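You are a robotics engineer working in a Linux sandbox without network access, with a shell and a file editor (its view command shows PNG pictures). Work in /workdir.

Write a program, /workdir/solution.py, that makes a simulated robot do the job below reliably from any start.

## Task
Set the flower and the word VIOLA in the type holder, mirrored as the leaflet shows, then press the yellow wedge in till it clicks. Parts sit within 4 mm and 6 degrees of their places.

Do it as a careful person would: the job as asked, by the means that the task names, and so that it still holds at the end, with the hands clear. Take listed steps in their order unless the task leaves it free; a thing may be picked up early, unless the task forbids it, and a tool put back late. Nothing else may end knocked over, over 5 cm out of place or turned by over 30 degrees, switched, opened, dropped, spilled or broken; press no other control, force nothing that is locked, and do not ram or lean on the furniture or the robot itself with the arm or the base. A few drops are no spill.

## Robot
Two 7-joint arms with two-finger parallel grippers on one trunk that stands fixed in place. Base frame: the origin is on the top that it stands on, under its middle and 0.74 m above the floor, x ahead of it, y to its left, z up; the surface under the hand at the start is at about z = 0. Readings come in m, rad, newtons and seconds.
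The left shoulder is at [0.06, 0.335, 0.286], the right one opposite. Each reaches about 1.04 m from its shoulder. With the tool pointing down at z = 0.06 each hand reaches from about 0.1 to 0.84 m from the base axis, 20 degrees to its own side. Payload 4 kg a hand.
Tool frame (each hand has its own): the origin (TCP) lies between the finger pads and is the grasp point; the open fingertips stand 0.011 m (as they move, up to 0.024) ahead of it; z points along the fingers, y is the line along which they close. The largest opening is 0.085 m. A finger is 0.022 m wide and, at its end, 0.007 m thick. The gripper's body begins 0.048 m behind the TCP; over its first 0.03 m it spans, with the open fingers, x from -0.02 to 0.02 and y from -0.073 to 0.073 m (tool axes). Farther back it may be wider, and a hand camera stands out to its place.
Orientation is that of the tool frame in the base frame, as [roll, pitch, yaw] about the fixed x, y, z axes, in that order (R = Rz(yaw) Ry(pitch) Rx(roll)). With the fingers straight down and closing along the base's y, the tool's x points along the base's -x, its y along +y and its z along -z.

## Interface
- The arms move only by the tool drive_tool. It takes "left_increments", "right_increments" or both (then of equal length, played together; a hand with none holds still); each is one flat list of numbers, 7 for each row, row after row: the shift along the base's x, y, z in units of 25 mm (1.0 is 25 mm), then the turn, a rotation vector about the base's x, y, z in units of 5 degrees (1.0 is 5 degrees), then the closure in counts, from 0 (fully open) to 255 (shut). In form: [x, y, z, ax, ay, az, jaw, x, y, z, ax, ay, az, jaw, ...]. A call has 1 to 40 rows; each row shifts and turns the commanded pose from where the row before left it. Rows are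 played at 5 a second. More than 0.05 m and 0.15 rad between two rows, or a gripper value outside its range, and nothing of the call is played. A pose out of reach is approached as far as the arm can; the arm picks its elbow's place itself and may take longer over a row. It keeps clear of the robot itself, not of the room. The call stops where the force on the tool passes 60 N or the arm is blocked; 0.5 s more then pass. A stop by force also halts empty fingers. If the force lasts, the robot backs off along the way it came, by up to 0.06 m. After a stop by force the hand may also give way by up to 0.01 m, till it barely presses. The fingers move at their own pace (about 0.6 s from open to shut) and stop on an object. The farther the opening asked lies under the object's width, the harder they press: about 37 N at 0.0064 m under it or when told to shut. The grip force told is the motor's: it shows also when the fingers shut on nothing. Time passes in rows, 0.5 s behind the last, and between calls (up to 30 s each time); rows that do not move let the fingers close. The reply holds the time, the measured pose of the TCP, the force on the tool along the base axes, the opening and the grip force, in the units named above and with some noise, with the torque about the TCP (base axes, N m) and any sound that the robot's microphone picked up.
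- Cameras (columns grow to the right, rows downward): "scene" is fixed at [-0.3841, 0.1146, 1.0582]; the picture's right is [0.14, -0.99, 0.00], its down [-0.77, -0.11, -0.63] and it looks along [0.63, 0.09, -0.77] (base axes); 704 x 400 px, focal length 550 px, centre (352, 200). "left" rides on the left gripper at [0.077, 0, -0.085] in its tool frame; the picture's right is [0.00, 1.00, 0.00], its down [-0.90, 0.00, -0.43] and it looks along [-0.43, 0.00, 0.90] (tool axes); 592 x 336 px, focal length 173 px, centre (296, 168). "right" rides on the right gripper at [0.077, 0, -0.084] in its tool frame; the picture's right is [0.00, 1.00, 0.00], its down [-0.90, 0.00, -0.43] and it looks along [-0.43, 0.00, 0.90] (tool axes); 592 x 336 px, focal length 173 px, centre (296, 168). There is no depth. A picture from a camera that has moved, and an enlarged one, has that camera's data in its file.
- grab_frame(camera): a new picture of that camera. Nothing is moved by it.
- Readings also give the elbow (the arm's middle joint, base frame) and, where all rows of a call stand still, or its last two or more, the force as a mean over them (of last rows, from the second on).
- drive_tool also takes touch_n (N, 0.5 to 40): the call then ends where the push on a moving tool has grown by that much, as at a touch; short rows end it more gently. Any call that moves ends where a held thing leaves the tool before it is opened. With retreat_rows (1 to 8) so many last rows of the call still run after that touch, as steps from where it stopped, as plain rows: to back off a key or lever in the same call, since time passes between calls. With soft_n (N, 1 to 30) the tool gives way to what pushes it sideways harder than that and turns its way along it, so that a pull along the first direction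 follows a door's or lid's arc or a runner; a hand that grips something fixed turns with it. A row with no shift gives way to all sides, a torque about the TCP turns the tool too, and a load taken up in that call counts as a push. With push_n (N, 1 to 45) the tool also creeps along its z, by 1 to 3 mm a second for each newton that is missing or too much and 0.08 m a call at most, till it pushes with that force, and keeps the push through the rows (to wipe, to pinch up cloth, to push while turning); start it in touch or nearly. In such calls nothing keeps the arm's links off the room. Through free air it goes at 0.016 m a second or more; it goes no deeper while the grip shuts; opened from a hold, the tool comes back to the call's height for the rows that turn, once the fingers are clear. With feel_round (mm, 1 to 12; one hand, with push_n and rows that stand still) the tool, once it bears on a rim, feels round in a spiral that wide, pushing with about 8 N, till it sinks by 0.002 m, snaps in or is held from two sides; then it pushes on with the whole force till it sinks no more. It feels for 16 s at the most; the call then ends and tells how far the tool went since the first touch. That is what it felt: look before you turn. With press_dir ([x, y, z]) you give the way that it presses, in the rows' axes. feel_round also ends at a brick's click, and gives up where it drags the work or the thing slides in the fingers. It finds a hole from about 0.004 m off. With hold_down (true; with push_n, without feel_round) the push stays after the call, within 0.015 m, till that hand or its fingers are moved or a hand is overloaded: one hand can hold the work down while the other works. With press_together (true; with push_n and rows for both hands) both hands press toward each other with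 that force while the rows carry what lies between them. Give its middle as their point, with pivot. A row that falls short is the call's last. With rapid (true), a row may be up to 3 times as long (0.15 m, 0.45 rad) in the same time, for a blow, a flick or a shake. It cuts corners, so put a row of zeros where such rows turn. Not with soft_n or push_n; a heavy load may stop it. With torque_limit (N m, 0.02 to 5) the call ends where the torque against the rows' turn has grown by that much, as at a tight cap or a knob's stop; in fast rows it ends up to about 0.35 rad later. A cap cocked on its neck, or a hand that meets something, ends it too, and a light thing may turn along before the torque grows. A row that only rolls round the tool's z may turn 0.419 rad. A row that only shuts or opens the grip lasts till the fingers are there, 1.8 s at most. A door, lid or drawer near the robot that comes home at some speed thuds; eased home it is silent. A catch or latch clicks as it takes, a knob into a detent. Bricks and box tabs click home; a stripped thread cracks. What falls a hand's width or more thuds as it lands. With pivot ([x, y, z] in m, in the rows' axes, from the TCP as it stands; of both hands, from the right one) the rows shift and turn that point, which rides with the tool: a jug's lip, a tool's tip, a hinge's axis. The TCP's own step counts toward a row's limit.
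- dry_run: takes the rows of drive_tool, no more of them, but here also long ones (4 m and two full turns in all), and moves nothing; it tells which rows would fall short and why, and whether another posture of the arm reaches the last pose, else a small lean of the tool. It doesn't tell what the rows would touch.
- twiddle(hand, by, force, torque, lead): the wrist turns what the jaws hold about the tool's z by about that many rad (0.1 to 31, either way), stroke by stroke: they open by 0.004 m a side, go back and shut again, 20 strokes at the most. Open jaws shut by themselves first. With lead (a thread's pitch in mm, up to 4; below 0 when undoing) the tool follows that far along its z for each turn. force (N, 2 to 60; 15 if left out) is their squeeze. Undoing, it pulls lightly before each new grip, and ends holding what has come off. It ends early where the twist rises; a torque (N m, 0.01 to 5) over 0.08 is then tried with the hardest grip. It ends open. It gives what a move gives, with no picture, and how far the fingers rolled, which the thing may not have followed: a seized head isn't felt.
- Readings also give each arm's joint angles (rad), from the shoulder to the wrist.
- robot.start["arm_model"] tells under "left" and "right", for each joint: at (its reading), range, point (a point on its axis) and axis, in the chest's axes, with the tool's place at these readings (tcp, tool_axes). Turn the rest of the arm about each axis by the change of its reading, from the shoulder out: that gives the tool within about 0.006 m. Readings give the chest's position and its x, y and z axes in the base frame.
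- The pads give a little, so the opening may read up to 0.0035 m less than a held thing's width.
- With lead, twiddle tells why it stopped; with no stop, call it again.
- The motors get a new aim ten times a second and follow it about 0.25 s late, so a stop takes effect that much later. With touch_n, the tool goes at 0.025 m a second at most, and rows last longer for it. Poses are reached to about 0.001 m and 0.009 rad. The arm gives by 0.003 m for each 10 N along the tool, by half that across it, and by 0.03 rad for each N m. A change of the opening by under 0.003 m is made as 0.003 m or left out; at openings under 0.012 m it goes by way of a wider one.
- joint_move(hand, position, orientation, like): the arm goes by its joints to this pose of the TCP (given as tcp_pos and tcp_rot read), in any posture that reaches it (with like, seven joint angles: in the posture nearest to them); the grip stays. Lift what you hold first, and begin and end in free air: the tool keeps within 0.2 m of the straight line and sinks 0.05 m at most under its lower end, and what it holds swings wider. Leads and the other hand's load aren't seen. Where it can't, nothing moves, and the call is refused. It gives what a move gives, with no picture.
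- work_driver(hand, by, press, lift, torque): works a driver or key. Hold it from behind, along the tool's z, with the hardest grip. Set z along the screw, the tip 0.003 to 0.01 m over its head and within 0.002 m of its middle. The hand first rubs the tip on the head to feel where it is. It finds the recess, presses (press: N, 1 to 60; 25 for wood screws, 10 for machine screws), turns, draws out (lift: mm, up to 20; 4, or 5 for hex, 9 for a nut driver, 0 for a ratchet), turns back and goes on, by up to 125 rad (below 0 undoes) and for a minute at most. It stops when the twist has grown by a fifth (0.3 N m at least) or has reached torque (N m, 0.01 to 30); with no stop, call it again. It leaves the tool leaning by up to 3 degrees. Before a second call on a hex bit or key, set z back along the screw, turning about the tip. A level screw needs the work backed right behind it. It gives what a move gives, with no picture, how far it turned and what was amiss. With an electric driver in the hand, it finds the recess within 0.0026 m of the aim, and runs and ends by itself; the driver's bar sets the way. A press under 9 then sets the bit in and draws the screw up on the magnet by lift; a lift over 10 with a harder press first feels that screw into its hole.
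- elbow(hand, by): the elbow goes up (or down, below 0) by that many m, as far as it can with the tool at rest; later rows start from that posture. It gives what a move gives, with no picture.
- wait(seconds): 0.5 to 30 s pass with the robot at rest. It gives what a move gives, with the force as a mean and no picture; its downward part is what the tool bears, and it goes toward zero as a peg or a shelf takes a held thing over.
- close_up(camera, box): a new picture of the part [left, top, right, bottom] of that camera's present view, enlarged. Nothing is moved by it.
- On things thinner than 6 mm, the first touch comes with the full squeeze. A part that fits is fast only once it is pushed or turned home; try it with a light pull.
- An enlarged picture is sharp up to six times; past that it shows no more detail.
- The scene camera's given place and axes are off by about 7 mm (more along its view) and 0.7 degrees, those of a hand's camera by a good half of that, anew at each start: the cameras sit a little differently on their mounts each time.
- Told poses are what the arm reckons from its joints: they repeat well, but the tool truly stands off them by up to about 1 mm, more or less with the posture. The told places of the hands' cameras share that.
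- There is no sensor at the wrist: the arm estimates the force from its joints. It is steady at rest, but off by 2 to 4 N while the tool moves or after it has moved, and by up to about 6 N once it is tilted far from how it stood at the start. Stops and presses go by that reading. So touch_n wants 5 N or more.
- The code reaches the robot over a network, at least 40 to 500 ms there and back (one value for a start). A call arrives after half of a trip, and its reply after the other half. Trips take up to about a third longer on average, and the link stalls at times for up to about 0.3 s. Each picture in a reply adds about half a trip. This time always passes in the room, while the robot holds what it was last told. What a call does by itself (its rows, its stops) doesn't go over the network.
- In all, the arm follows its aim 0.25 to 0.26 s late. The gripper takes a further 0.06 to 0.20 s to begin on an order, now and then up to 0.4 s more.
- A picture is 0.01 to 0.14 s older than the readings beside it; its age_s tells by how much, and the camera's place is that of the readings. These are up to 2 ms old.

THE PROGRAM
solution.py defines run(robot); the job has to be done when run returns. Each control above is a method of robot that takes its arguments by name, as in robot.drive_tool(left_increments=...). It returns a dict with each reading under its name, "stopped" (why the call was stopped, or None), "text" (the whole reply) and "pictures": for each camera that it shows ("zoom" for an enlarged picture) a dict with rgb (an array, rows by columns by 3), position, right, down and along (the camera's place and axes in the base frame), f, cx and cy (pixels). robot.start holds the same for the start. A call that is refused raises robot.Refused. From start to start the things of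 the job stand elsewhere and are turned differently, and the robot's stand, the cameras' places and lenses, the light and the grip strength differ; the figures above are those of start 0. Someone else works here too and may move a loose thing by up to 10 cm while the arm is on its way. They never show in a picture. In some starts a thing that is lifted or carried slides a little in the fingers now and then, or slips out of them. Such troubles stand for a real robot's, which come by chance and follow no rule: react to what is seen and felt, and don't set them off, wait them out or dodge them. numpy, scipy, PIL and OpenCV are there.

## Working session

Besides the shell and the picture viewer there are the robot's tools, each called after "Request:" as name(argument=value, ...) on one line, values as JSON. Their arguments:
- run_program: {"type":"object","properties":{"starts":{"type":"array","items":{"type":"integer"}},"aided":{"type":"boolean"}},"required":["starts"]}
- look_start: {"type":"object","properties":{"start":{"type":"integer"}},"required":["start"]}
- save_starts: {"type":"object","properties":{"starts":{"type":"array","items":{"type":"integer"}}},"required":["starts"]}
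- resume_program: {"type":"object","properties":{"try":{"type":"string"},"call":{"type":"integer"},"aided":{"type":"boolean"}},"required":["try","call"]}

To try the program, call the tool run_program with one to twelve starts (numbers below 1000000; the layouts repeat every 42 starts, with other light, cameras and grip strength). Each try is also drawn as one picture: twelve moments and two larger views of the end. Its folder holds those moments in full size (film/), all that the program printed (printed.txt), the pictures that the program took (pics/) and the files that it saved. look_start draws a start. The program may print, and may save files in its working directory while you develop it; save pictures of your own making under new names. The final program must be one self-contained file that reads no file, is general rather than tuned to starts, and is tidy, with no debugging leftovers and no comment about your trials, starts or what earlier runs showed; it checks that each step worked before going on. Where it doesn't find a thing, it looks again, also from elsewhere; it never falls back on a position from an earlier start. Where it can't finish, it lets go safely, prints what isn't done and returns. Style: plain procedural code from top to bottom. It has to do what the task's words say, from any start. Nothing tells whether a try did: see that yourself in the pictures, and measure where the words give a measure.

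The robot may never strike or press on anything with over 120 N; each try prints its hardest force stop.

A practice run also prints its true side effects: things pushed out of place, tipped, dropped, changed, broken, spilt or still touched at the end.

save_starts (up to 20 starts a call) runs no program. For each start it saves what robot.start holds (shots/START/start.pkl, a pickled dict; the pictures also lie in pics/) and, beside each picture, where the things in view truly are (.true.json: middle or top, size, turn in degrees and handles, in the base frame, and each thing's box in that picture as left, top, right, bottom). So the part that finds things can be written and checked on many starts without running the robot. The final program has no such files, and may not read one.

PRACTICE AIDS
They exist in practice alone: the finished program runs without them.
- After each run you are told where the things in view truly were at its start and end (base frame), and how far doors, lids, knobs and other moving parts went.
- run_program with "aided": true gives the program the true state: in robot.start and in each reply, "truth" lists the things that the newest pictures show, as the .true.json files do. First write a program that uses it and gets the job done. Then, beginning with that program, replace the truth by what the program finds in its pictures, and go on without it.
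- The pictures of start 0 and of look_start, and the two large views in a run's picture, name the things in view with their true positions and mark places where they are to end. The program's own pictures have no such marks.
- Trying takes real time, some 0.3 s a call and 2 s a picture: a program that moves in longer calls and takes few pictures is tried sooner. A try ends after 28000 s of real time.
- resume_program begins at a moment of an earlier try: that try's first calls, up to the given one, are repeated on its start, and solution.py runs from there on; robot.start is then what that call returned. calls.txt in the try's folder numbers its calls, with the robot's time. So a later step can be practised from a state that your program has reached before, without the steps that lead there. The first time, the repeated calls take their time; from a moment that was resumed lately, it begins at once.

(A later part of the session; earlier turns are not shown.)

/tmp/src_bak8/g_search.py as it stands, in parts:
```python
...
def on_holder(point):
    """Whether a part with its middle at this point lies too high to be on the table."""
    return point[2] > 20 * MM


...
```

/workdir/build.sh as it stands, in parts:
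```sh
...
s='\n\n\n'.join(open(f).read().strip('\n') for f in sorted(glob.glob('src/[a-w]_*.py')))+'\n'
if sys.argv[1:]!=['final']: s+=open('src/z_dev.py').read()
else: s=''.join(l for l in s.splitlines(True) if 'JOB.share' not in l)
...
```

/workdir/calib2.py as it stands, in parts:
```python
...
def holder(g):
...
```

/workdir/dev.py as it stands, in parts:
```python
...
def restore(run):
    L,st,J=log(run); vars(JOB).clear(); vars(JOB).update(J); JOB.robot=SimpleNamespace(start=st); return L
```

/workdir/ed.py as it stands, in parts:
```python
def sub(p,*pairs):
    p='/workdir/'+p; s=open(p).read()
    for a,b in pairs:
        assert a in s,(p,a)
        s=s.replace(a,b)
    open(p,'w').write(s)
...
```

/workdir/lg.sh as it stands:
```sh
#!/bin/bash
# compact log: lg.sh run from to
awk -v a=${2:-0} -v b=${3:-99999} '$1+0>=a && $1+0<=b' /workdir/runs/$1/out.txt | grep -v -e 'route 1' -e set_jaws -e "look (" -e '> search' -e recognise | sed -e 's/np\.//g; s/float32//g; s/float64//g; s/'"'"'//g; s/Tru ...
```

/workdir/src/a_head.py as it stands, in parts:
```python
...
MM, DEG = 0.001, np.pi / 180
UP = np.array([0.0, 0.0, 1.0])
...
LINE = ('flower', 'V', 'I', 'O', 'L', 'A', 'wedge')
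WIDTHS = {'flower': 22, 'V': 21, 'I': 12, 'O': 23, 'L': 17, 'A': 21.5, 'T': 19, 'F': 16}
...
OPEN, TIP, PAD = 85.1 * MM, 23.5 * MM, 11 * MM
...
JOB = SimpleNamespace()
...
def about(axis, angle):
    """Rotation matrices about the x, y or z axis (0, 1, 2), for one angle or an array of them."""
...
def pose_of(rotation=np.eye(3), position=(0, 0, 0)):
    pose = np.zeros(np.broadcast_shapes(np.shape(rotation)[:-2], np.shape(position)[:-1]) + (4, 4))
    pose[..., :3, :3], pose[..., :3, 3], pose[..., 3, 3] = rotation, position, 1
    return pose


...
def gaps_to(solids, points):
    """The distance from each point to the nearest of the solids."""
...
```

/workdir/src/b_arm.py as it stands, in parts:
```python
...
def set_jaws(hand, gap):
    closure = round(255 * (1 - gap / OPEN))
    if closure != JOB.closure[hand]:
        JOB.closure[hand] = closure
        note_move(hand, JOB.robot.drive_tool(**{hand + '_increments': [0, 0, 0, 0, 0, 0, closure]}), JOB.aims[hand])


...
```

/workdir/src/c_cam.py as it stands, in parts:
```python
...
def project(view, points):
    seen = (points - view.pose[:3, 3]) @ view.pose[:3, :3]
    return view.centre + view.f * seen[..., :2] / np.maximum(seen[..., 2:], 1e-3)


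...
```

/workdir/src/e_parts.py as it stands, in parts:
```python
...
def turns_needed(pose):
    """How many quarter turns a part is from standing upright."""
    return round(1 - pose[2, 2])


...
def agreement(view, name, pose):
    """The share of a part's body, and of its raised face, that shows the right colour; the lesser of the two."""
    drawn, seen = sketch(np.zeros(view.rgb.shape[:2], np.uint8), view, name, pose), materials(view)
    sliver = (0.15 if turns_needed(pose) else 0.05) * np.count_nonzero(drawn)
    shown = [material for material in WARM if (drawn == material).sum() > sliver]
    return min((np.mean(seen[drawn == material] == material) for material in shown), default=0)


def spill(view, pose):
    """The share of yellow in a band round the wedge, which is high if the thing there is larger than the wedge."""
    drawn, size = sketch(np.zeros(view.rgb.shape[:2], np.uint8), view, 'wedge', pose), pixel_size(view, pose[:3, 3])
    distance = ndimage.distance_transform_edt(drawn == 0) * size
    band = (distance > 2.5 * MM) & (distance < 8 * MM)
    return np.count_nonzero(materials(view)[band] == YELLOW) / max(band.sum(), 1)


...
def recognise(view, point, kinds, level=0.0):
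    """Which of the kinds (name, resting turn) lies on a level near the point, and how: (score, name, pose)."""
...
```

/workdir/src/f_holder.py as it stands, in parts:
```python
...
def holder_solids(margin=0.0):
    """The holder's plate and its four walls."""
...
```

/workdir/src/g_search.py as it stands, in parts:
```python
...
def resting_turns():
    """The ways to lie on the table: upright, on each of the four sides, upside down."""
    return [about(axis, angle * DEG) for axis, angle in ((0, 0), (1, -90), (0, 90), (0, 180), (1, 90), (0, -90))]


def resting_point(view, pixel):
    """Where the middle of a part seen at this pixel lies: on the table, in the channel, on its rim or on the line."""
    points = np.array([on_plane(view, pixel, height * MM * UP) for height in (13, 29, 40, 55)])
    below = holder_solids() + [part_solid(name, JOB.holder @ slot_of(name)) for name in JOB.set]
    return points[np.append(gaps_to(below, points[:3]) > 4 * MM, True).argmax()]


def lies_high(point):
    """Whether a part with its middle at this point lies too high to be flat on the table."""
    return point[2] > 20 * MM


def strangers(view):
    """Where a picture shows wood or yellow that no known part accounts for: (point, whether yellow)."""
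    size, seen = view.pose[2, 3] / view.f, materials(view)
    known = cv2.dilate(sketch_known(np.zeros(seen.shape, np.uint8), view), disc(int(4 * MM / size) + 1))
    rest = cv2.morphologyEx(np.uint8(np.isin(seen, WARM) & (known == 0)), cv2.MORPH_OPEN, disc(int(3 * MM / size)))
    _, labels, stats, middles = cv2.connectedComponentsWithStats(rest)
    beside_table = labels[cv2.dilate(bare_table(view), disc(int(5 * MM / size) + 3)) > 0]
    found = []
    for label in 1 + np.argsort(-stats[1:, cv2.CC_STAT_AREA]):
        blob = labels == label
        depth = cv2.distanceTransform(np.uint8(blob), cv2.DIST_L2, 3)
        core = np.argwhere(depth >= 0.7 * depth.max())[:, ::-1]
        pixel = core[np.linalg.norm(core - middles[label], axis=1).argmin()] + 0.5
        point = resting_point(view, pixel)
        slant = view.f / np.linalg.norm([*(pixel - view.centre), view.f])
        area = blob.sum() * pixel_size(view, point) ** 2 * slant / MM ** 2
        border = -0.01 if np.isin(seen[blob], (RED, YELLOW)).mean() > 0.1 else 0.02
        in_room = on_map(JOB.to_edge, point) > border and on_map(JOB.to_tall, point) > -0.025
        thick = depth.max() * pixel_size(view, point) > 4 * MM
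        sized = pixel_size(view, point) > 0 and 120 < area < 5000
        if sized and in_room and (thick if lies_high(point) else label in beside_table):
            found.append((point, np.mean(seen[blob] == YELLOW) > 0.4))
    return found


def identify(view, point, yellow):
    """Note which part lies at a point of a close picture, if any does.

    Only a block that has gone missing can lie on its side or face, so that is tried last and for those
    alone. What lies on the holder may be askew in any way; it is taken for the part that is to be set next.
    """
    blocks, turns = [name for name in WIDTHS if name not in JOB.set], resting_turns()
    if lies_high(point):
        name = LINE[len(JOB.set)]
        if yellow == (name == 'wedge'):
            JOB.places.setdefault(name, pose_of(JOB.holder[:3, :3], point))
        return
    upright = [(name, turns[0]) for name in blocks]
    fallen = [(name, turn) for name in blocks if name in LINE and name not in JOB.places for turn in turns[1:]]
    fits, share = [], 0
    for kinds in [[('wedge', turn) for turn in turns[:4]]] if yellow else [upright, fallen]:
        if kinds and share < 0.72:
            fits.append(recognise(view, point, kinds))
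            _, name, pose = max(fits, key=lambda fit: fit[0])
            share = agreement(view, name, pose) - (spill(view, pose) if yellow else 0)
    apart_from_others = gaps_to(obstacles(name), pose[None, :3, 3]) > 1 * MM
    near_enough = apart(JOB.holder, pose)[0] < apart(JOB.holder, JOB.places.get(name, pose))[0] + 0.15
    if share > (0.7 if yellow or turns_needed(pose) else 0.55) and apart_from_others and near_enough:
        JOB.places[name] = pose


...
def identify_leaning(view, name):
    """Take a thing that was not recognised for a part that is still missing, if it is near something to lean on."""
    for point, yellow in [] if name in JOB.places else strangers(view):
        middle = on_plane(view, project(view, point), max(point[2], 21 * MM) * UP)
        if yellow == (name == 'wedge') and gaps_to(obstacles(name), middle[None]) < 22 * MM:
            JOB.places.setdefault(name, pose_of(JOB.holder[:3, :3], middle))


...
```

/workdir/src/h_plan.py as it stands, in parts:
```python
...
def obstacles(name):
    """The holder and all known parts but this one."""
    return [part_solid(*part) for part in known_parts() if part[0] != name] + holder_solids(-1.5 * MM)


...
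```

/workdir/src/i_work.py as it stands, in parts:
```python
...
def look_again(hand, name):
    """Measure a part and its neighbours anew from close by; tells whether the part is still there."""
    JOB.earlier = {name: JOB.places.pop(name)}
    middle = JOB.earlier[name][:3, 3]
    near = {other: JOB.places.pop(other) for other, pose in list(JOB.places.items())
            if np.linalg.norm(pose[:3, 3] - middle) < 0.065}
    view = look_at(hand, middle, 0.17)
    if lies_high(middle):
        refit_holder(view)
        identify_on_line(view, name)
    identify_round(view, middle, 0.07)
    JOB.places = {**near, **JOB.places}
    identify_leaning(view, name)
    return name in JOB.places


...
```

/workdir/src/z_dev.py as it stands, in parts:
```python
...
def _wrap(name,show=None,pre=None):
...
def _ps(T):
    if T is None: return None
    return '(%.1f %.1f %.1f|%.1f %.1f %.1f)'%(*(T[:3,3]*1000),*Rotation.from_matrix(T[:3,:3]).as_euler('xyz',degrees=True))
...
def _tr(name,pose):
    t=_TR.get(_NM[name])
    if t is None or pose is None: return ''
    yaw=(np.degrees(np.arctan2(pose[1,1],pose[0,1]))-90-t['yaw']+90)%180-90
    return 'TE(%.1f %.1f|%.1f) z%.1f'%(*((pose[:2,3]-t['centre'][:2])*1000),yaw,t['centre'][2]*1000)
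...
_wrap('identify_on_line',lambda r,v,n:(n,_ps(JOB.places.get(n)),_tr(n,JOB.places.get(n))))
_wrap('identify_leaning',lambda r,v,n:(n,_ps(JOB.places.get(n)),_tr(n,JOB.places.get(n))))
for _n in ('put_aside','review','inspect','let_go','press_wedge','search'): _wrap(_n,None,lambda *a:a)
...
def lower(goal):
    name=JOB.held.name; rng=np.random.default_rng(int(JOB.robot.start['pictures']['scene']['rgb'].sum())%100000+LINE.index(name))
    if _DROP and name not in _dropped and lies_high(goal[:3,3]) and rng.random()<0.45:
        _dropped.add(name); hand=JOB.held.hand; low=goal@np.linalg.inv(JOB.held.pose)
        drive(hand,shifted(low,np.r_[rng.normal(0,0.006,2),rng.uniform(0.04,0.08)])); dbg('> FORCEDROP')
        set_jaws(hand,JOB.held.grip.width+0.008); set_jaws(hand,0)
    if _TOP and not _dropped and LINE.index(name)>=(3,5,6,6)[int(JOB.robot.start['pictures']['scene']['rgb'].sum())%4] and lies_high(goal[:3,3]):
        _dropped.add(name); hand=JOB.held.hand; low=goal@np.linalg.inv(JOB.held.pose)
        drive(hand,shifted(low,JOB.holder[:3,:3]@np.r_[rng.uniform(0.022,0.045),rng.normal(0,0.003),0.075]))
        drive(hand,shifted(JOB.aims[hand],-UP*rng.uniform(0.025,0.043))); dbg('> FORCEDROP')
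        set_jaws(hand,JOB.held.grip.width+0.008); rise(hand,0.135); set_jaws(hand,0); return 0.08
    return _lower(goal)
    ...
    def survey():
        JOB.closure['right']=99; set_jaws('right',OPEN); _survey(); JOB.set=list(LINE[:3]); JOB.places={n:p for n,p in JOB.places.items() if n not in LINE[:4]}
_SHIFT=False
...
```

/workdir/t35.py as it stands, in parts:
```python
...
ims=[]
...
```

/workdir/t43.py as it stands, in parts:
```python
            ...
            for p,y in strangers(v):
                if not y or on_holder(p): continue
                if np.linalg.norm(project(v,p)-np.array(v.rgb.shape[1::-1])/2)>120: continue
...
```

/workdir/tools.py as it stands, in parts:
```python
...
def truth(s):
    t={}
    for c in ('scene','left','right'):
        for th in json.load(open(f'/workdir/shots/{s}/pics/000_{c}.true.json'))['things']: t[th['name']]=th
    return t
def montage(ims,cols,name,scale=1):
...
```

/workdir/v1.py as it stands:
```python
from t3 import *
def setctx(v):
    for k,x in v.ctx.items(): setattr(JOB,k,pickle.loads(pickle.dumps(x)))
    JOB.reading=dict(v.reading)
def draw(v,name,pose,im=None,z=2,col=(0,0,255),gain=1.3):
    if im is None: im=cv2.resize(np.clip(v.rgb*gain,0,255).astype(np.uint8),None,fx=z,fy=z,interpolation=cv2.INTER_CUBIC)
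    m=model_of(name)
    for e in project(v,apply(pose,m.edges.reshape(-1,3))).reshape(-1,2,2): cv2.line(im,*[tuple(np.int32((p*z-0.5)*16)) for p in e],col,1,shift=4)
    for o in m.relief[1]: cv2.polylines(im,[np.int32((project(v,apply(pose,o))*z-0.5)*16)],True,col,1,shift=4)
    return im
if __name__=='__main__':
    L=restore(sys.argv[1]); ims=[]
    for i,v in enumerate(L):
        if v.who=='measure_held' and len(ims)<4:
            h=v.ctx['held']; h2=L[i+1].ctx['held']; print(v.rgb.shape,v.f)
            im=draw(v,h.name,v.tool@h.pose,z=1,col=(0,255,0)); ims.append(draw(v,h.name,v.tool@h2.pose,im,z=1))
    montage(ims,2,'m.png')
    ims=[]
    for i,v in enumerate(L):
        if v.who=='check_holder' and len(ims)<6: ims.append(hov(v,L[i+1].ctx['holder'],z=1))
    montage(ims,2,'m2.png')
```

```bash
cd /workdir; python sm.py 059; W=220 ./lg.sh 059_start2056 | grep -v travel | head -90
```

```text
059_start2056 
  276:O[l 0 BLIND28] notake NOPLAN NOFIT notravel NOFIT NOPLAN NOFIT notravel NOFIT NOFIT NOPLAN NOFIT notravel NOFIT NOPLAN NOFIT notravel NOFIT NOPLAN >let_go END t756.3 cpu167
 229.9 calibrate (left, True, (4.4 -1.5 -9.4|0.1 0.2 -0.3)) 
 234.1 calibrate (right, True, (-3.0 0.1 12.6|0.3 0.3 0.3)) 
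 239.3 fit_holder (True, [0.88, 9.7], (239.7 -117.6 -0.0|0.0 0.0 -90.0), TE(1.7 2.4|-0.0) z14.0) 
 239.3 fit_holder (True, [0.88, 9.86], (239.7 -117.6 -0.0|0.0 0.0 -90.0), TE(1.7 2.4|-0.0) z14.0) 
 239.3 identify [409.0, 22.0] False None [(L, (409.0 22.3 11.8|-0.0 -0.0 -17.8), 0.81, TE(1.0 1.3|-0.8) z13.0)]
 239.3 identify [230.0, 91.0] False None [(T, (229.7 91.4 11.8|-0.0 -0.0 -86.7), 0.67, )]
 239.3 identify [179.0, -125.0] False None [(flower, (179.8 -124.0 10.8|-59.5 90.0 0.0), 0.88, TE(-58.2 52.0|-30.5) z29.0)]
 239.3 identify [163.0, -145.0] False None [(A, (163.5 -143.5 11.8|-0.0 -0.0 -114.5), 0.76, TE(-2.5 0.5|0.5) z13.0)]
 239.3 identify [142.0, -807.0] True None []
 239.3 identify [41.0, -799.0] False None []
 239.3 identify [332.0, -207.0] True None [(wedge, (330.8 -206.6 7.8|-136.9 -90.0 0.0), 0.99, TE(-2.2 -0.6|-0.9) z8.0)]
 239.3 identify [226.0, -330.0] False None [(F, (225.5 -330.0 11.8|-0.0 -0.0 -96.0), 0.78, )]
 261.2 fit_holder (True, [0.96, 22.47], (239.8 -117.6 -0.0|0.0 0.0 -90.0), TE(1.8 2.4|-0.0) z14.0) 
 261.2 fit_holder (True, [0.96, 25.78], (239.8 -117.6 -0.0|0.0 0.0 -90.0), TE(1.8 2.4|-0.0) z14.0) 
 261.2 identify_on_line (O, None, ) cpu 2.0
 261.2 identify [77.0, -754.0] False None []
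 261.2 identify [194.0, -119.0] False None []
 261.2 identify [153.0, -745.0] True None []
 275.6 fit_holder (True, [0.81, 28.0], (235.4 -120.3 0.0|0.0 0.0 -90.0), TE(-2.6 -0.3|-0.0) z14.0) 
 275.6 fit_holder (True, [0.8, 28.0], (235.4 -120.3 0.0|0.0 0.0 -90.0), TE(-2.6 -0.3|-0.0) z14.0) 
 275.6 identify_on_line (O, None, ) cpu 2.1
 275.6 identify [144.0, -807.0] True None []
 275.6 identify [183.0, -119.0] False None [(O, (182.1 -119.3 13.7|90.0 -0.0 152.8), 0.89, TE(-6.9 1.7|76.8) z20.0)]
 275.6 next_move (O, left, BLIND, 28, 0, 0, (182.1 -119.3 13.7|0.0 0.0 -90.0), (182.1 -119.3 13.7|0.0 0.0 -90.0), -2.9) cpu 5.8
 299.7 identify [187.0, -127.0] False None [(O, (176.3 -130.2 11.2|133.8 90.0 0.0), 0.75, TE(-12.7 -9.2|45.2) z20.0)]
 299.7 identify [195.0, -114.0] False None [(L, (192.7 -118.7 11.7|0.0 -0.0 47.5), 0.62, TE(-215.3 -139.7|64.5) z13.0)]
 299.7 identify [161.0, -150.0] False None [(A, (166.1 -144.8 11.8|-0.0 0.0 -115.0), 0.87, TE(0.1 -0.8|0.0) z13.0)]
 299.7 identify_leaning (O, (176.3 -130.2 11.2|133.8 90.0 0.0), TE(-12.7 -9.2|45.2) z20.0) 
 299.7 take (O, False) cpu 4.0
 299.7 next_move NOPLAN cpu 4.9
 315.8 fit_holder (True, [0.89, 22.55], (239.9 -118.3 -0.0|-0.0 0.0 -90.1), TE(1.9 1.7|-0.1) z14.0) 
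 315.8 fit_holder (True, [0.89, 23.32], (239.9 -118.3 -0.0|-0.0 0.0 -90.1), TE(1.9 1.7|-0.1) z14.0) 
 315.8 identify_on_line (O, None, ) cpu 2.2
 315.8 identify [75.0, -755.0] False None []
 315.8 identify [410.0, 22.0] False None []
 328.9 fit_holder (True, [0.79, 27.53], (235.5 -120.3 0.0|0.0 0.0 -90.1), TE(-2.5 -0.3|-0.1) z14.0) 
 328.9 fit_holder (True, [0.79, 28.0], (235.5 -120.3 0.0|0.0 0.0 -90.1), TE(-2.5 -0.3|-0.1) z14.0) 
 328.9 identify_on_line (O, None, ) cpu 2.2
 328.9 identify [141.0, -806.0] True None []
 328.9 identify [405.0, 21.0] False None []
 342.0 fit_holder (False_, [0.3, 2.83], (205.0 -90.0 0.0|0.0 0.0 60.0), TE(-33.0 30.0|-30.0) z14.0) 
 342.0 identify_on_line (O, None, ) cpu 2.1
 353.8 fit_holder (True, [0.68, 26.31], (236.3 -121.4 0.0|0.0 -0.0 -90.2), TE(-1.7 -1.4|-0.2) z14.0) 
 353.8 fit_holder (True, [0.68, 27.8], (236.3 -121.4 0.0|0.0 -0.0 -90.2), TE(-1.7 -1.4|-0.2) z14.0) 
 353.8 identify_on_line (O, None, ) cpu 2.1
 353.8 identify [175.0, -126.0] False None []
 364.3 route None 
 364.3 route None 
 364.3 route None 
 364.3 route None 
 364.3 route None 
 364.3 route None 
 366.9 fit_holder (True, [0.61, 27.94], (235.9 -120.1 0.0|0.0 0.0 -90.0), TE(-2.1 -0.1|0.0) z14.0) 
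 366.9 fit_holder (True, [0.62, 28.0], (235.9 -120.1 0.0|0.0 0.0 -90.0), TE(-2.1 -0.1|-0.0) z14.0) 
 366.9 identify_on_line (O, None, ) 
 366.9 identify [142.0, -806.0] True None []
 366.9 identify [406.0, 21.0] False None []
 382.5 fit_holder (False_, [0.04, -34.0], (190.0 365.0 0.0|0.0 0.0 16.0), TE(-48.0 485.0|-74.0) z14.0) 
 382.5 identify_on_line (O, None, ) 
 398.8 fit_holder (True, [0.76, 25.84], (237.7 -122.1 0.0|0.0 -0.0 -89.9), TE(-0.3 -2.1|0.1) z14.0) 
 398.8 fit_holder (True, [0.76, 27.13], (237.7 -122.1 0.0|0.0 -0.0 -89.9), TE(-0.3 -2.1|0.1) z14.0) 
 398.8 identify_on_line (O, None, ) cpu 2.4
 398.8 identify [181.0, -129.0] False None [(O, (186.8 -126.7 15.0|180.0 -0.0 113.9), 0.9, TE(-2.2 -5.7|-67.1) z20.0)]
 398.8 identify [62.0, -812.0] False None []
 398.8 next_move NOPLAN cpu 6.3
 421.6 fit_holder (True, [0.91, 21.24], (240.3 -118.2 -0.0|-0.0 0.0 -90.1), TE(2.3 1.8|-0.1) z14.0) 
 421.6 fit_holder (True, [0.91, 23.81], (240.3 -118.2 -0.0|-0.0 0.0 -90.1), TE(2.3 1.8|-0.1) z14.0) 
 421.6 identify_on_line (O, None, ) cpu 2.3
 421.6 identify [77.0, -754.0] False None []
 421.6 identify [410.0, 22.0] False None []
 434.4 fit_holder (True, [0.82, 27.75], (235.8 -119.9 0.0|0.0 0.0 -90.1), TE(-2.2 0.1|-0.1) z14.0) 
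 434.4 fit_holder (True, [0.82, 28.0], (235.8 -119.9 0.0|0.0 0.0 -90.1), TE(-2.2 0.1|-0.1) z14.0) 
 434.4 identify_on_line (O, None, ) cpu 2.3
 434.4 identify [143.0, -807.0] True None []
 434.4 identify [43.0, -796.0] False None []
 434.4 identify [406.0, 21.0] False None []
 449.6 fit_holder (False_, [0.27, 2.21], (205.0 -90.0 0.0|0.0 0.0 60.0), TE(-33.0 30.0|-30.0) z14.0) 
 449.6 identify_on_line (O, None, ) cpu 2.2
 460.9 fit_holder (True, [0.68, 27.68], (236.5 -121.7 0.0|0.0 -0.0 -90.1), TE(-1.5 -1.7|-0.1) z14.0) 
 460.9 fit_holder (True, [0.68, 27.68], (236.5 -121.7 0.0|0.0 -0.0 -90.1), TE(-1.5 -1.7|-0.1) z14.0) 
 460.9 identify_on_line (O, None, ) 
 468.4 route None 
 468.4 route None 
 468.4 route None 
 468.4 route None 
 468.4 route None 
 468.4 route None 
 470.9 fit_holder (True, [0.62, 27.99], (235.9 -119.9 0.0|0.0 0.0 -89.9), TE(-2.1 0.1|0.1) z14.0) 
 470.9 fit_holder (True, [0.64, 27.99], (235.8 -119.9 0.0|0.0 0.0 -90.0), TE(-2.2 0.1|0.0) z14.0) 
 470.9 identify_on_line (O, None, ) 
```

```bash
cd /workdir; cat dev.py | head -50; grep -n "def fit_edges" -A32 src/c_cam.py; cat > t70.py <<'E'
from v1 import *
import time
L=restore('059_start2056')
def leaning(n):
    ups=[u for u in product(range(-n,n+1),repeat=3) if np.abs(u).max()==n and np.count_nonzero(u)>1]
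    return [Rotation.align_vectors([UP],[u])[0].as_matrix() for u in ups]
P=np.array([0.189,-0.121,0.016]); ims=[]
for v in L:
    if v.who not in('scan','look_again'): continue
    px=project(v,P)
    if not (np.abs(px-np.array(v.rgb.shape[1::-1])/2)<150).all(): continue
    setctx(v); JOB.set=list(LINE[:3]); JOB.places={'A':pose_of(about(2,-115*DEG),(0.166,-0.144,0.012))}; JOB.earlier={}; JOB.surprises=0
    out=[]
    for kinds in ([('O',t) for t in resting_turns()],[('O',t) for t in leaning(1)],[('O',t) for t in leaning(2)]):
        t=time.time(); s,n,p=recognise(v,P,kinds); out.append((round(s*1e6),round(float(agreement(v,n,p)),2),(p[:3,3]*1000).round().tolist(),p[2,:3].round(2).tolist(),round(time.time()-t,1)))
        c=project(v,P).astype(int); im=cv2.copyMakeBorder(draw(v,n,p,z=1),*[130]*4,0); ims.append(im[c[1]:c[1]+260,c[0]:c[0]+260])
    print(v.name,v.who,*out,sep='\n   ')
    if len(ims)>=18: break
montage(ims,6,'m.png')
E
python t70.py
```

```text
import glob,pickle,sys,time
from tools import *
def src(*names):
    return ''.join(open('/workdir/src/'+n+'.py').read() for n in names)
ALL=sorted(os.path.basename(f)[:-3] for f in glob.glob('/workdir/src/[a-w]_*.py'))
exec(compile(src(*ALL),'prog','exec'))
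S13=(0,1,4,7,9,10,11,12,24,25,28,29)
NM={'flower block':'flower','yellow wedge':'wedge',**{f'letter {c.lower()} block':c for c in 'VIOLATF'}}
def ps(T):
    if T is None: return None
    return '(%.1f %.1f %.1f|%.1f %.1f %.1f)'%(*(T[:3,3]*1000),*Rotation.from_matrix(T[:3,:3]).as_euler('xyz',degrees=True))
def true_pose(t):
    c=np.array(t['centre']); R=about(2,t['yaw']*DEG)
    if 'wedge' in t['name']: return pose_of(R@about(1,-90*DEG),[c[0],c[1],0.008])
    if 'holder' in t['name']: return pose_of(R,[c[0],c[1],0])
    return pose_of(R,[c[0],c[1],0.012])
def restore(run):
    L,st,J=log(run); vars(JOB).clear(); vars(JOB).update(J); JOB.robot=SimpleNamespace(start=st); return L
81:def fit_edges(view, edges, pose, spread, reach):
82-    """Move a pose, within its spread (shift and turn, own axes), till the edges lie on the picture's.
83-
84-    The edges are sought up to reach (pixels) away. Also tells what share of those in view were found.
85-    """
86-    offset, middles, spread = np.zeros(6), edges.mean(1), np.maximum(spread, 1e-6)
87-    for reach in np.geomspace(max(reach, 2), 2, 5):
88-        found, normals, clear, inside = find_edges(view, project(view, apply(pose @ twist(offset), edges)), reach)
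89-        for _ in range(3):
90-            trials = pose @ np.array([twist(offset + change) for change in 1e-5 * np.eye(7, 6, -1)])
91-            misses = ((project(view, apply(trials, middles)) - found) * normals).sum(2)
92-            miss, slopes = misses[0], (misses[1:] - misses[0]) / 1e-5
93-            weights = 4 * clear / (1 + (miss / (0.3 * reach)) ** 2)
94-            offset -= np.linalg.solve(slopes * weights @ slopes.T + np.diag(spread ** -2),
95-                                      slopes @ (weights * miss) + offset / spread ** 2)
96-    return pose @ twist(offset), ((clear > 0) & (np.abs(miss) < 1.2)).sum() / max(inside.sum(), 1)
97-
98-
99-def pad_edges():
100-    """The edges of the open finger pads and of the palm, in the tool frame."""
101-    edges = [((11, 44.6, -25.4), (11, 44.6, 9.1), 5), ((11, 49.85, -25.4), (11, 49.85, 9.1), 5),
102-             ((11, 44.6, -25.4), (11, 49.85, -25.4), 1), ((11, 44.6, 9.06), (11, 49.85, 9.06), 1),
103-             ((-9.95, 42.6, -25.4), (-9.95, 42.6, 7), 5), ((-8, 42.6, 11.17), (8, 42.6, 11.17), 2),
104-             ((9.21, 9, -47.21), (9.21, 14.5, -47.21), 2)]
105-    one_side = np.concatenate([pieces(*edge) for edge in edges]) * MM
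106-    return np.concatenate([one_side, one_side * [1, -1, 1]])
107-
108-
109-def calibrate(hand):
110-    """Find how a camera truly sits on its mount, from where it sees the open fingers."""
111-    view = look(hand, (160, 182, 432, 336))
112-    edges, steps = apply(np.linalg.inv(MOUNT), pad_edges()), np.arange(-12, 12.1, 0.8) * MM
113-    rough = best_on_edges(view, edges, view.pose @ pose_of(position=grid(steps, steps, steps).reshape(-1, 3)), 2)
9r
   scan
   (1078, 0.89, [183.0, -119.0, 11.0], [-1.0, -0.0, -0.0], 0.5)
   (1833, 0.6, [188.0, -123.0, 21.0], [-0.68, -0.53, 0.51], 1.6)
   (1761, 0.93, [185.0, -121.0, 18.0], [0.12, -0.89, 0.45], 7.0)
18l
   scan
   (1345, 0.36, [198.0, -112.0, 12.0], [-0.0, -0.0, 1.0], 0.5)
   (2258, 0.77, [193.0, -117.0, 22.0], [0.71, 0.45, 0.54], 1.6)
   (2258, 0.77, [193.0, -117.0, 22.0], [0.71, 0.45, 0.54], 7.1)
24r
   scan
   (1134, 0.89, [182.0, -119.0, 14.0], [-0.0, -1.0, -0.0], 0.5)
   (1692, 0.62, [187.0, -122.0, 21.0], [-0.54, -0.64, 0.55], 1.7)
   (1755, 0.94, [184.0, -122.0, 18.0], [0.11, -0.89, 0.44], 6.9)
25l
   look_again
   (1267, 0.91, [186.0, -120.0, 11.0], [-1.0, -0.0, 0.0], 0.5)
   (1546, 0.72, [188.0, -124.0, 22.0], [-0.54, 0.67, 0.51], 1.6)
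   (1546, 0.72, [188.0, -124.0, 22.0], [-0.54, 0.67, 0.51], 7.1)
42r
   scan
   (1125, 0.86, [185.0, -122.0, 11.0], [-1.0, -0.0, 0.0], 0.6)
   (2521, 0.76, [187.0, -122.0, 22.0], [0.78, 0.38, 0.5], 1.6)
   (2521, 0.76, [187.0, -122.0, 22.0], [0.78, 0.38, 0.5], 7.2)
54r
   scan
   (918, 0.84, [188.0, -122.0, 11.0], [1.0, -0.0, 0.0], 0.6)
   (2388, 0.77, [188.0, -123.0, 23.0], [-0.7, -0.46, 0.55], 1.7)
   (2388, 0.77, [188.0, -123.0, 23.0], [-0.7, -0.46, 0.55], 6.9)
```

View /workdir/m.png

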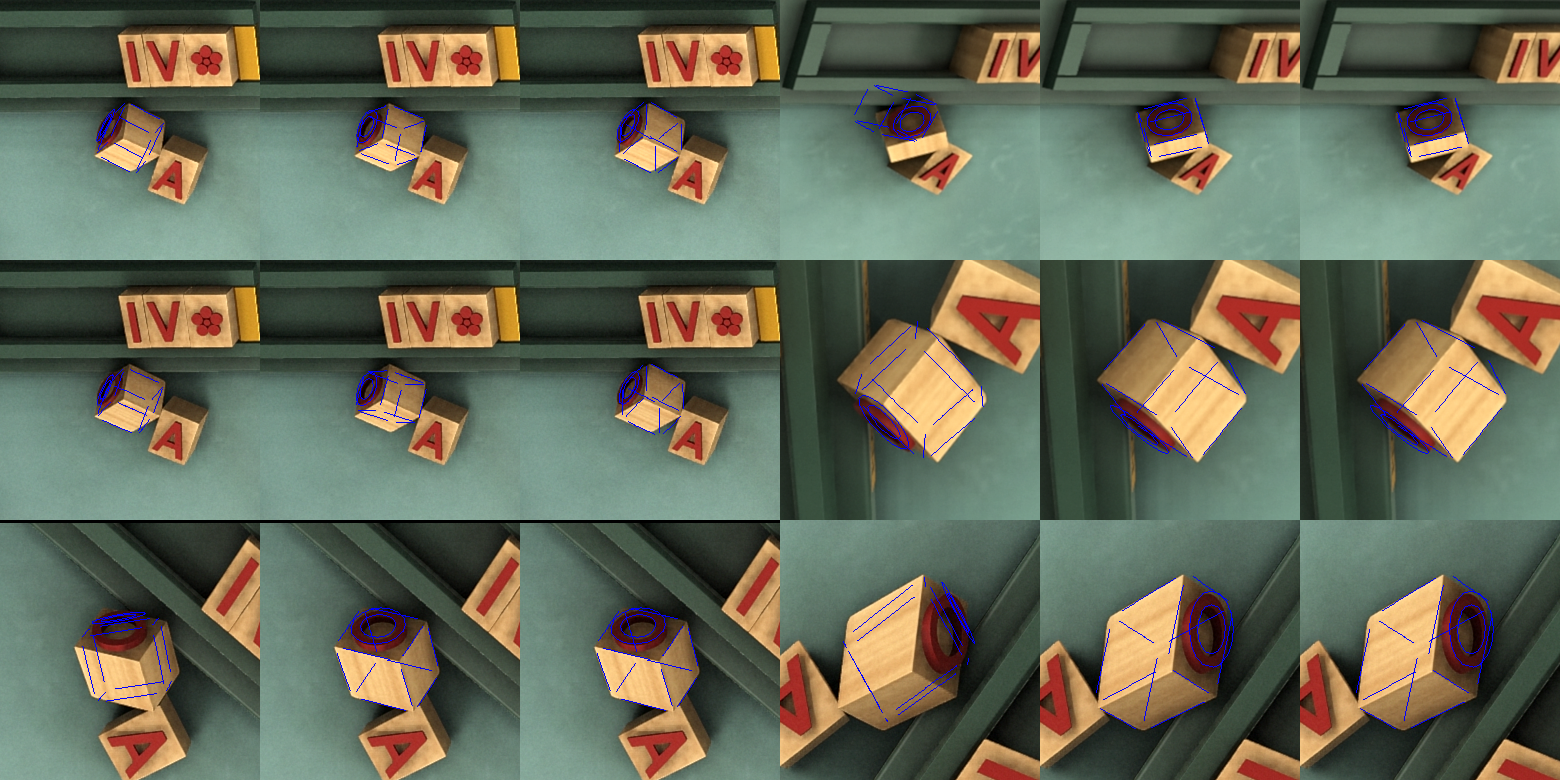

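```bash
cd /workdir; cp /tmp/src_bak8/g_search.py /tmp/src_bak8/i_work.py src/; cat > t71.py <<'E'
from v1 import *
import time, multiprocessing as mp
ups=[u for u in product((-1,0,1),repeat=3) if np.count_nonzero(u)>1]
LT=[Rotation.align_vectors([UP],[u])[0].as_matrix() for u in ups]
TN={v:k for k,v in NM.items()}
def one(run):
    try: L=restore(run)
    except Exception as e: return []
    out=[]; seen={}
    for v in L:
        if v.who not in('scan','look_again') or not hasattr(v,'truth') or len(v.ctx['set'])>6: continue
        name=LINE[len(v.ctx['set'])]; t=v.truth.get(TN[name])
        if t is None or (name in v.ctx['places']) or (name!='wedge' and t['tilt']<8): continue
        P=np.array(t['centre']); px=project(v,P); sz=np.array(v.rgb.shape[1::-1])
        if not (np.abs(px-sz/2)<sz*0.3).all(): continue
        setctx(v); JOB.earlier={}; JOB.surprises=0
        if v.who=='look_again':
            prev=[w for w in L if w.t<v.t][-1]; JOB.places={n:p for n,p in {**prev.ctx['places'],**JOB.places}.items() if n!=name}
        if gaps_to(holder_solids(),P[None])<4*MM: continue
        gap=gaps_to(obstacles(name),P[None])[0]
        key=(name,*P.round(3)); seen[key]=seen.get(key,0)+1
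        if seen[key]>3 or (gap>0.03 and (name=='wedge' or seen[key]>1)): continue
        T=resting_turns()[:4 if name=='wedge' else 6]
        s0,_,p0=recognise(v,P,[(name,x) for x in T]); s1,_,p1=recognise(v,P,[(name,x) for x in LT])
        out.append((run,v.name,v.who[:4],name,round(t['tilt']),round(P[2]*1000),round(gap*1000),round(s0*1e6),round(s1*1e6),round(s1/s0,2),round(float(agreement(v,name,p0)),2),round(float(agreement(v,name,p1)),2)))
    return out
if __name__=='__main__':
    cv2.setNumThreads(1)
    runs=[d.split('/')[-2] for d in sorted(glob.glob('runs/*/out.txt')) if int(d.split('/')[1][:3])>=30 and ('FORCEDROP' in open(d).read() or 'left the tool' in open(d).read())]
    print(len(runs),mp.cpu_count())
    with mp.Pool(min(8,mp.cpu_count())) as p: R=sum(p.map(one,runs,1),[])
    pickle.dump(R,open('r71.pkl','wb'))
    for r in sorted(R,key=lambda r:-r[9])[:45]: print(*r)
    print(len(R),np.percentile([r[9] for r in R],[10,50,90]))
E
OMP_NUM_THREADS=1 timeout 560 python t71.py
```

```text
40 2
054_start137 27r look V 56 34 18 1010 1442 1.43 0.54 0.65
054_start137 26l scan V 56 34 18 1071 1486 1.39 0.9 0.62
032_start107 42l look A 111 37 12 1086 1289 1.19 0.95 0.98
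040_start120 28r scan I 41 13 111 1183 1402 1.18 0.71 0.71
033_start113 44l look A 90 53 10 3007 3525 1.17 1.0 0.8
033_start118 63r look wedge 90 51 8 3592 3855 1.07 0.89 0.88
040_start122 24r scan flower 23 16 127 2026 2142 1.06 0.83 0.66
032_start107 41l scan A 111 37 12 1080 1135 1.05 0.82 0.78
031_start109 58l scan wedge 0 58 15 2456 2435 0.99 0.75 0.73
031_start109 61l scan wedge 0 58 15 1944 1924 0.99 0.97 0.92
054_start137 35r scan V 90 14 67 975 955 0.98 0.97 0.96
033_start113 50l scan A 90 11 90 825 803 0.97 0.99 0.81
031_start109 55l scan wedge 0 58 15 1975 1904 0.96 0.93 0.94
033_start114 51l scan wedge 0 58 15 3277 3061 0.93 0.92 0.91
033_start114 56l look wedge 0 58 15 3379 3066 0.91 0.79 0.8
041_start128 44l scan L 90 14 66 846 762 0.9 1.0 0.97
041_start128 50l scan L 90 9 153 1045 904 0.87 0.99 0.96
032_start111 32r scan O 180 13 42 1010 862 0.85 0.96 0.93
040_start120 43l scan I 90 6 77 1310 1106 0.84 0.96 0.91
040_start125 24r scan V 180 13 147 966 797 0.83 0.99 0.89
041_start127 29l scan flower 17 33 16 2620 2121 0.81 0.85 0.74
041_start127 31l look flower 17 33 16 2686 2165 0.81 0.89 0.79
032_start111 35l look O 90 14 132 2632 1858 0.71 0.83 0.62
041_start130 44r scan A 90 11 186 2100 1495 0.71 0.95 0.77
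041_start133 39l scan A 90 11 323 2365 1669 0.71 0.81 0.77
040_start121 28l scan I 90 6 178 1562 1090 0.7 0.97 0.88
032_start107 48l scan A 90 11 95 2395 1638 0.68 0.77 0.69
041_start132 24r scan V 90 11 46 1858 1268 0.68 0.95 0.77
054_start137 38l look V 90 14 64 952 597 0.63 0.98 0.75
040_start125 30l look V 90 11 136 2388 1191 0.5 0.75 0.64
041_start128 53l look L 90 9 93 2027 921 0.45 0.78 0.54
041_start128 48l look L 90 14 93 1713 609 0.36 0.82 0.4
32 [0.635 0.885 1.179]
```

```bash
cd /workdir; python - <<'E'
from ed import *
sub('src/g_search.py',
('''def resting_point(view''','''def leaning_turns():
    """The ways to stand on an edge or a corner."""
    ups = [up for up in product((-1, 0, 1), repeat=3) if np.count_nonzero(up) > 1]
    return [Rotation.align_vectors([UP], [up])[0].as_matrix() for up in ups]


def resting_point(view'''),
('''def strangers(view):''','''def askew(pose):
    """Whether a part in this pose leans on something or lies on the holder."""
    return np.abs(pose[2, :3]).max() < 0.95 or on_holder(pose[:3, 3])


def strangers(view):'''),
('''def identify(view, point, yellow):''','''def identify_leaning(view, point, name, rival):
    """Note a missing part that leans on the holder or another part, if that clearly beats the rival score."""
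    if name in JOB.places or gaps_to(obstacles(name), point[None]) > 22 * MM:
        return False
    score, _, pose = recognise(view, point, [(name, turn) for turn in leaning_turns()])
    if score > max(1.12 * rival, 500 * MM ** 2) and agreement(view, name, pose) > 0.5:
        JOB.places[name] = pose
    return name in JOB.places


def identify(view, point, yellow):'''),
('''    blocks, turns = [name for name in WIDTHS if name not in JOB.set], resting_turns()
    if on_holder(point):
        name = LINE[len(JOB.set)]
        if yellow == (name == 'wedge'):
            JOB.places.setdefault(name, pose_of(JOB.holder[:3, :3], point))
        return
''','''    blocks, turns, due = [name for name in WIDTHS if name not in JOB.set], resting_turns(), LINE[len(JOB.set)]
    if on_holder(point):
        if yellow == (due == 'wedge'):
            JOB.places.setdefault(due, pose_of(JOB.holder[:3, :3], point))
        return
'''),
('''            _, name, pose = max(fits, key=lambda fit: fit[0])
            share = agreement(view, name, pose) - (spill(view, pose) if yellow else 0)
''','''            score, name, pose = max(fits, key=lambda fit: fit[0])
            share = agreement(view, name, pose) - (spill(view, pose) if yellow else 0)
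    doubtful = share < 0.72 or turns_needed(pose)
    if doubtful and yellow == (due == 'wedge') and identify_leaning(view, point, due, score):
        return
'''))
sub('src/i_work.py',
('''    near = {other: JOB.places.pop(other) for other, pose in list(JOB.places.items())
            if np.linalg.norm(pose[:3, 3] - middle) < 0.065}
''','''    near = {other: JOB.places.pop(other) for other, pose in list(JOB.places.items())
            if np.linalg.norm(pose[:3, 3] - middle) < 0.065 and not askew(JOB.earlier[name])}
'''),
('''    if on_holder(JOB.places[name][:3, 3]):
''','''    if askew(JOB.places[name]):
'''))
sub('src/z_dev.py',('lies_high(','on_holder('),
("_wrap('identify_leaning',lambda r,v,n:(n,_ps(JOB.places.get(n)),_tr(n,JOB.places.get(n))))","_wrap('identify_leaning',lambda r,v,p,n,s:(n,r,round(s*1e6)))"),
("JOB.closure['right']=99; set_jaws('right',OPEN); _survey(); JOB.set=list(LINE[:3]); JOB.places={n:p for n,p in JOB.places.items() if n not in LINE[:4]}",
 "JOB.closure['right']=99; set_jaws('right',OPEN); JOB.set=list(LINE[:3]); _survey(); JOB.places={n:p for n,p in JOB.places.items() if n not in LINE[:4]}"))
E
./build.sh; grep -n "JOB.set" src/f_holder.py src/d_room.py src/c_cam.py src/b_arm.py
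```

```text
1680 lines
src/f_holder.py:31:    marks = [(grid((70, 77), (-12, 0, 12), [RIM / MM]) * MM, np.where(brass, 0 if JOB.set else 1, -1)),
src/f_holder.py:35:              for name in JOB.set if FACES[name]]
```

Request:
resume_program(try="056_start2056", call=107, aided=true)

```text
start 2056: the program ran to its end; ended at 747 s after 253 calls; force stops 0; side effects: none; picture: runs/060_start2056/film.png
truly, at the start (base frame, m): type holder middle [0.238, -0.12, 0.014], turned -90.0 degrees; flower block middle [0.368, -0.135, 0.013], turned 30.0 degrees; letter v block middle [0.334, -0.068, 0.013], turned -100.0 degrees; letter i block middle [0.407, -0.379, 0.013], turned 119.0 degrees; letter o block middle [0.299, 0.152, 0.013], turned -66.0 degrees; letter l block middle [0.408, 0.021, 0.013], turned -17.0 degrees; letter a block middle [0.167, -0.142, 0.013], turned -111.0 degrees; yellow wedge middle [0.333, -0.206, 0.008], turned -136.0 degrees; leaflet middle [0.56, -0.122, 0.133], turned -86.0 degrees; letter t block middle [0.228, 0.09, 0.013], turned -86.0 degrees; letter f block middle [0.228, -0.33, 0.013], turned -96.0 degrees
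truly, at the end (base frame, m): type holder middle [0.238, -0.12, 0.014], turned -90.0 degrees; flower block middle [0.238, -0.176, 0.029], turned -90.0 degrees; letter v block middle [0.238, -0.155, 0.029], turned -90.0 degrees; letter i block middle [0.238, -0.138, 0.029], turned 90.0 degrees; letter o block middle [0.238, -0.121, 0.029], turned -90.0 degrees; letter l block middle [0.238, -0.101, 0.029], turned -89.0 degrees; letter a block middle [0.238, -0.081, 0.029], turned -89.0 degrees; yellow wedge middle [0.238, -0.061, 0.031], turned -90.0 degrees
The wedge slipped out of the fingers and is sought again.
The line is set and the wedge has clicked.
```

```bash
cd /workdir; python sm.py 060; W=200 ./lg.sh 060_start2056 235 420 | grep -v -e travel -e fit_holder | head -50
```

```text
060_start2056 
  253:O[lx 0 BLIND45] >put_aside h8.9 >review >inspect ok(-0.01) ok(-1.07) ok(-0.68) 312:[r -10>-10] h-0.7 358:[r -40>50] h0.6 400:[r 10] h-0.5 ok(-0.62)
  438:L[l 0] REFUSED h-1.1 ok(0.33) Al0:-0.4/0.0
  542:w[r -40>50] h0.4 593:[r 0] SLIP notake 608:[l 50>-40] REFUSED REFUSED REFUSED REFUSED REFUSED REFUSED notravel nodown >put_aside h-1.5 674:[r 0] h0.2 ok(0.01) >press_wedge >pressing {['heard: snap']} >inspect ok(-0.01) ok(-1.65) ok(1.14) ok(0.08) ok(0.28) ok(-0.25) ok(0.0) >let_go END t746.9 cpu56
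 238.6 identify [409.0, 22.0] False None [(L, (409.1 22.1 11.8|-0.0 -0.0 -17.8), 0.83, TE(1.1 1.1|-0.8) z13.0)]
 238.6 identify_leaning (O, False, 1556) 
 238.6 identify [230.0, 91.0] False None [(T, (229.9 91.2 11.8|-0.0 -0.0 -85.9), 0.66, )]
 238.6 identify [138.0, -804.0] True None []
 238.6 identify_leaning (O, False, 1129) 
 238.6 identify [180.0, -125.0] False None [(O, (184.4 -120.6 13.8|90.0 0.0 155.9), 0.9, TE(-4.6 0.4|-7.9) z20.0)]
 238.6 identify [163.0, -143.0] False None [(A, (163.4 -143.3 11.8|-0.0 -0.0 -114.9), 0.76, TE(-2.6 0.7|0.1) z13.0)]
 238.6 identify [332.0, -207.0] True None [(wedge, (330.6 -206.5 7.8|-136.4 -90.0 0.0), 0.99, TE(-2.4 -0.5|-0.4) z8.0)]
 238.6 identify [226.0, -330.0] False None [(F, (225.4 -330.0 11.8|-0.0 -0.0 -96.1), 0.74, )]
 252.9 identify_on_line (O, None, ) 
 252.9 identify_leaning (O, False, 2700) 
 252.9 identify [73.0, -754.0] False None []
 252.9 identify_leaning (O, True, 1196) 
 252.9 identify [195.0, -119.0] False None [(O, (192.5 -117.7 21.6|40.5 -46.1 -179.2), 0.75, TE(3.5 3.3|31.3) z20.0)]
 252.9 next_move (O, left, BLIND, 45, 0, 0, (192.5 -117.7 21.6|0.0 0.0 -90.0), (192.5 -117.7 21.6|0.0 0.0 -90.0), 0.2) cpu 4.7
 275.3 identify_on_line (O, None, ) 
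 275.3 identify_leaning (O, True, 1192) 
 275.3 identify [188.0, -119.0] False None [(O, (190.6 -121.6 21.1|46.4 -39.3 169.5), 0.87, TE(1.6 -0.6|22.1) z20.0)]
 285.4 drive (l, z40.1, err, [0.1, -0.4, -0.5], F, [-0.7, 0.9, 2.2], gap, 0.054, , {touch_n: 7}) 
 290.4 take (O, True) cpu 4.5
 290.4 > put_aside ()
 301.6 drive (l, z21.2, err, [0.0, -0.2, 17.9], F, [-2.4, 1.7, 2.0], gap, 0.0359, STOP, {touch_n: 6}) 
 301.6 lower 8.9 
 306.5 set_down True 
 306.5 > review ()
 312.4 > inspect ()
 312.4 seen_set (flower, True, [0.72, -0.01, 0.0], TE(2.0 2.4|-0.0) z14.0) 
 312.4 seen_set (V, True, [0.66, -1.07, 0.89], TE(2.0 2.4|-0.0) z14.0) 
 312.4 seen_set (I, True, [0.61, -0.68, -0.35], TE(2.0 3.5|-0.0) z14.0) 
 312.4 identify_leaning (O, False, 2721) 
 312.4 identify [77.0, -754.0] False None []
 312.4 identify_leaning (O, False, 1581) 
 312.4 identify [359.0, -304.0] False None [(O, (359.6 -304.4 11.3|-157.2 -90.0 0.0), 0.94, TE(0.6 3.6|-82.2) z12.0)]
 312.4 identify [154.0, -743.0] True None []
 312.4 next_move (O, right, STAGE, 28, -10, -10, (359.6 -304.4 11.3|-157.2 -90.0 0.0), (350.0 -400.0 11.2|150.0 -90.0 0.0), 1.3) cpu 2.3
 332.7 identify_leaning (O, False, 2467) 
 332.7 identify [358.0, -308.0] False None [(O, (358.0 -308.0 11.2|-157.5 -90.0 0.0), 0.74, TE(-1.0 0.0|-82.5) z12.0)]
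 339.3 drive (r, z28.5, err, [-0.1, -0.1, -0.4], F, [0.0, -0.4, 0.0], gap, 0.0373, , {touch_n: 7}) 
 344.1 take (O, True) 
 346.6 measure_held ([0.84, (-0.5 0.0 -0.0|0.0 -0.0 -0.0)], TE(-0.9 0.4|-32.2) z92.0) 
 353.9 drive (r, z20.0, err, [-0.1, 0.7, 8.3], F, [0.0, -1.4, -0.2], gap, 0.0281, STOP, {touch_n: 6}) 
 353.9 lower -0.7 
 358.5 set_down True 
 358.5 next_move (O, right, STAGE, 28, -40, 50, (350.0 -400.0 11.2|150.0 -90.0 0.0), (350.0 -400.0 11.8|0.0 0.0 -60.0), 3.4) cpu 5.0
 366.6 identify_leaning (O, False, 2931) 
 366.6 identify [352.0, -401.0] False None [(O, (349.9 -399.8 11.3|150.4 -90.0 0.0), 0.79, TE(-1.1 0.2|0.4) z12.0)]
 373.1 drive (r, z26.8, err, [-0.1, -0.0, -0.2], F, [-0.2, -0.5, 0.1], gap, 0.0367, , {touch_n: 7}) 
 377.7 take (O, True) 
 388.5 measure_held ([0.92, (0.0 -0.0 -0.0|0.0 0.0 -0.0)], TE(0.5 -0.0|-0.2) z93.0) 
 395.8 drive (r, z16.3, err, [0.4, 0.3, 9.6], F, [0.9, 0.1, 1.7], gap, 0.0281, STOP, {touch_n: 6}) 
```

```bash
cd /workdir; W=260 ./lg.sh 060_start2056 608 672 | grep -v -e fit_holder -e identify| head -30; grep -n "^def follow" -A62 src/b_arm.py
```

```text
 624.1 travel (r, True, [0.0, -0.3, 0.0, 1.2, 0.0, 1.7, 0.0], (340.9 -328.8 618.0|179.9 -31.1 0.3)) 
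 624.1 route 2 
 632.2 travel (l, True, [1.22, 0.87, -0.0, 1.63, -0.3, -0.24, 0.23], (333.1 -363.9 104.5|179.8 -49.9 -64.6)) 
 638.3 drive (l, z25.3, err, [0.2, -0.4, -0.3], F, [0.8, 0.3, -0.2], gap, 0.0367, , {touch_n: 7}) 
 642.9 take (wedge, True) 
 642.9 travel (r, True, [0.0, -0.3, 0.0, 1.2, 0.0, 1.7, 0.0], (341.2 -328.9 617.7|179.9 -31.0 0.3)) 
 646.5 REFUSED joint_move it found no way there; nothing moved
 646.5 route 2 
 646.5 REFUSED joint_move it found no way there; nothing moved
 646.5 REFUSED joint_move it found no way there; nothing moved
 646.5 route 2 
 646.5 REFUSED joint_move it found no way there; nothing moved
 646.5 REFUSED joint_move it found no way there; nothing moved
 646.5 route 2 
 646.5 REFUSED joint_move it found no way there; nothing moved
 646.5 travel (l, False, [1.25, 0.9, -0.0, 1.36, -2.54, -0.23, -0.74], (370.3 -363.9 113.8|137.1 -26.3 9.5)) 
 646.5 set_down False 
 646.5 > put_aside ()
 646.5 travel (r, True, [0.0, -0.3, 0.0, 1.2, 0.0, 1.7, 0.0], (341.1 -328.9 617.8|179.9 -31.0 0.3)) 
 661.3 travel (l, True, [1.17, 0.75, -0.01, 1.74, -1.16, -0.1, -2.08], (341.7 -285.1 108.6|-179.7 40.0 120.3)) 
 661.3 measure_held ([0.91, (0.0 0.0 0.5|-0.0 0.0 -0.0)], TE(-0.5 0.7|0.1) z97.0) 
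 668.9 drive (l, z18.7, err, [0.5, -0.2, 7.5], F, [0.2, 1.7, 0.4], gap, 0.0281, STOP, {touch_n: 6}) 
 668.9 lower -1.5 
208:def follow(hand, way):
209-    """Take the arm through some postures, in hops short enough to stay on the checked way."""
210-    for via in way:
211-        start = joints_of(hand)
212-        hops = int(np.abs((via - start) * [1, 1, 1, 1, 1, 1, 0.6]).max()) + 1
213-        for joints in np.linspace(start, via, hops + 1)[1:]:
214-            pose = link_frames(hand, joints)[0, 7]
215-            reply = JOB.robot.joint_move(hand=hand, position=pose[:3, 3].tolist(), like=joints.tolist(),
216-                                         orientation=Rotation.from_matrix(pose[:3, :3]).as_euler('xyz').tolist())
217-            if note_move(hand, reply, pose) > 0.01 or reply['stopped']:
218-                return False
219-    return True
220-
221-
222-def travel(hand, goal):
223-    """Take the arm to a goal posture, by another way if one is refused; tells whether it got there."""
224-    if np.abs(joints_of(hand) - goal).max() < 0.03:
225-        return True
226-    for way in filter(None, (route(hand, goal, attempt) for attempt in range(6))):
227-        try:
228-            return follow(hand, way)
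229-        except JOB.robot.Refused:
230-            continue
231-    return False
232-
233-
234-def rise(hand, height):
235-    """Lift the tool straight up until it is at least so high."""
236-    now = JOB.aims[hand]
237-    if now[2, 3] < height - 2 * MM:
238-        drive(hand, shifted(now, (height - now[2, 3]) * UP))
239-
240-
241-def above(pose):
242-    """Where the tool waits over a pose: straight above it, unless that is too near to the mast."""
243-    outward = pose[:3, 3] * [1, 1, 0]
244-    return shifted(pose, HOVER * UP + outward * max(0.125 / np.linalg.norm(outward) - 1, 0))
245-
246-
247-def retreat(hand, low):
248-    """Go back from a low pose to where the tool waits over it."""
249-    rise(hand, low[2, 3] + PLUNGE)
250-    drive(hand, above(low))
251-
252-
253-def park(hand):
254-    """Take a hand out of the other one's way; tells whether it got there."""
255-    rise(hand, 0.1)
256-    return travel(hand, PARK)
257-
258-
```

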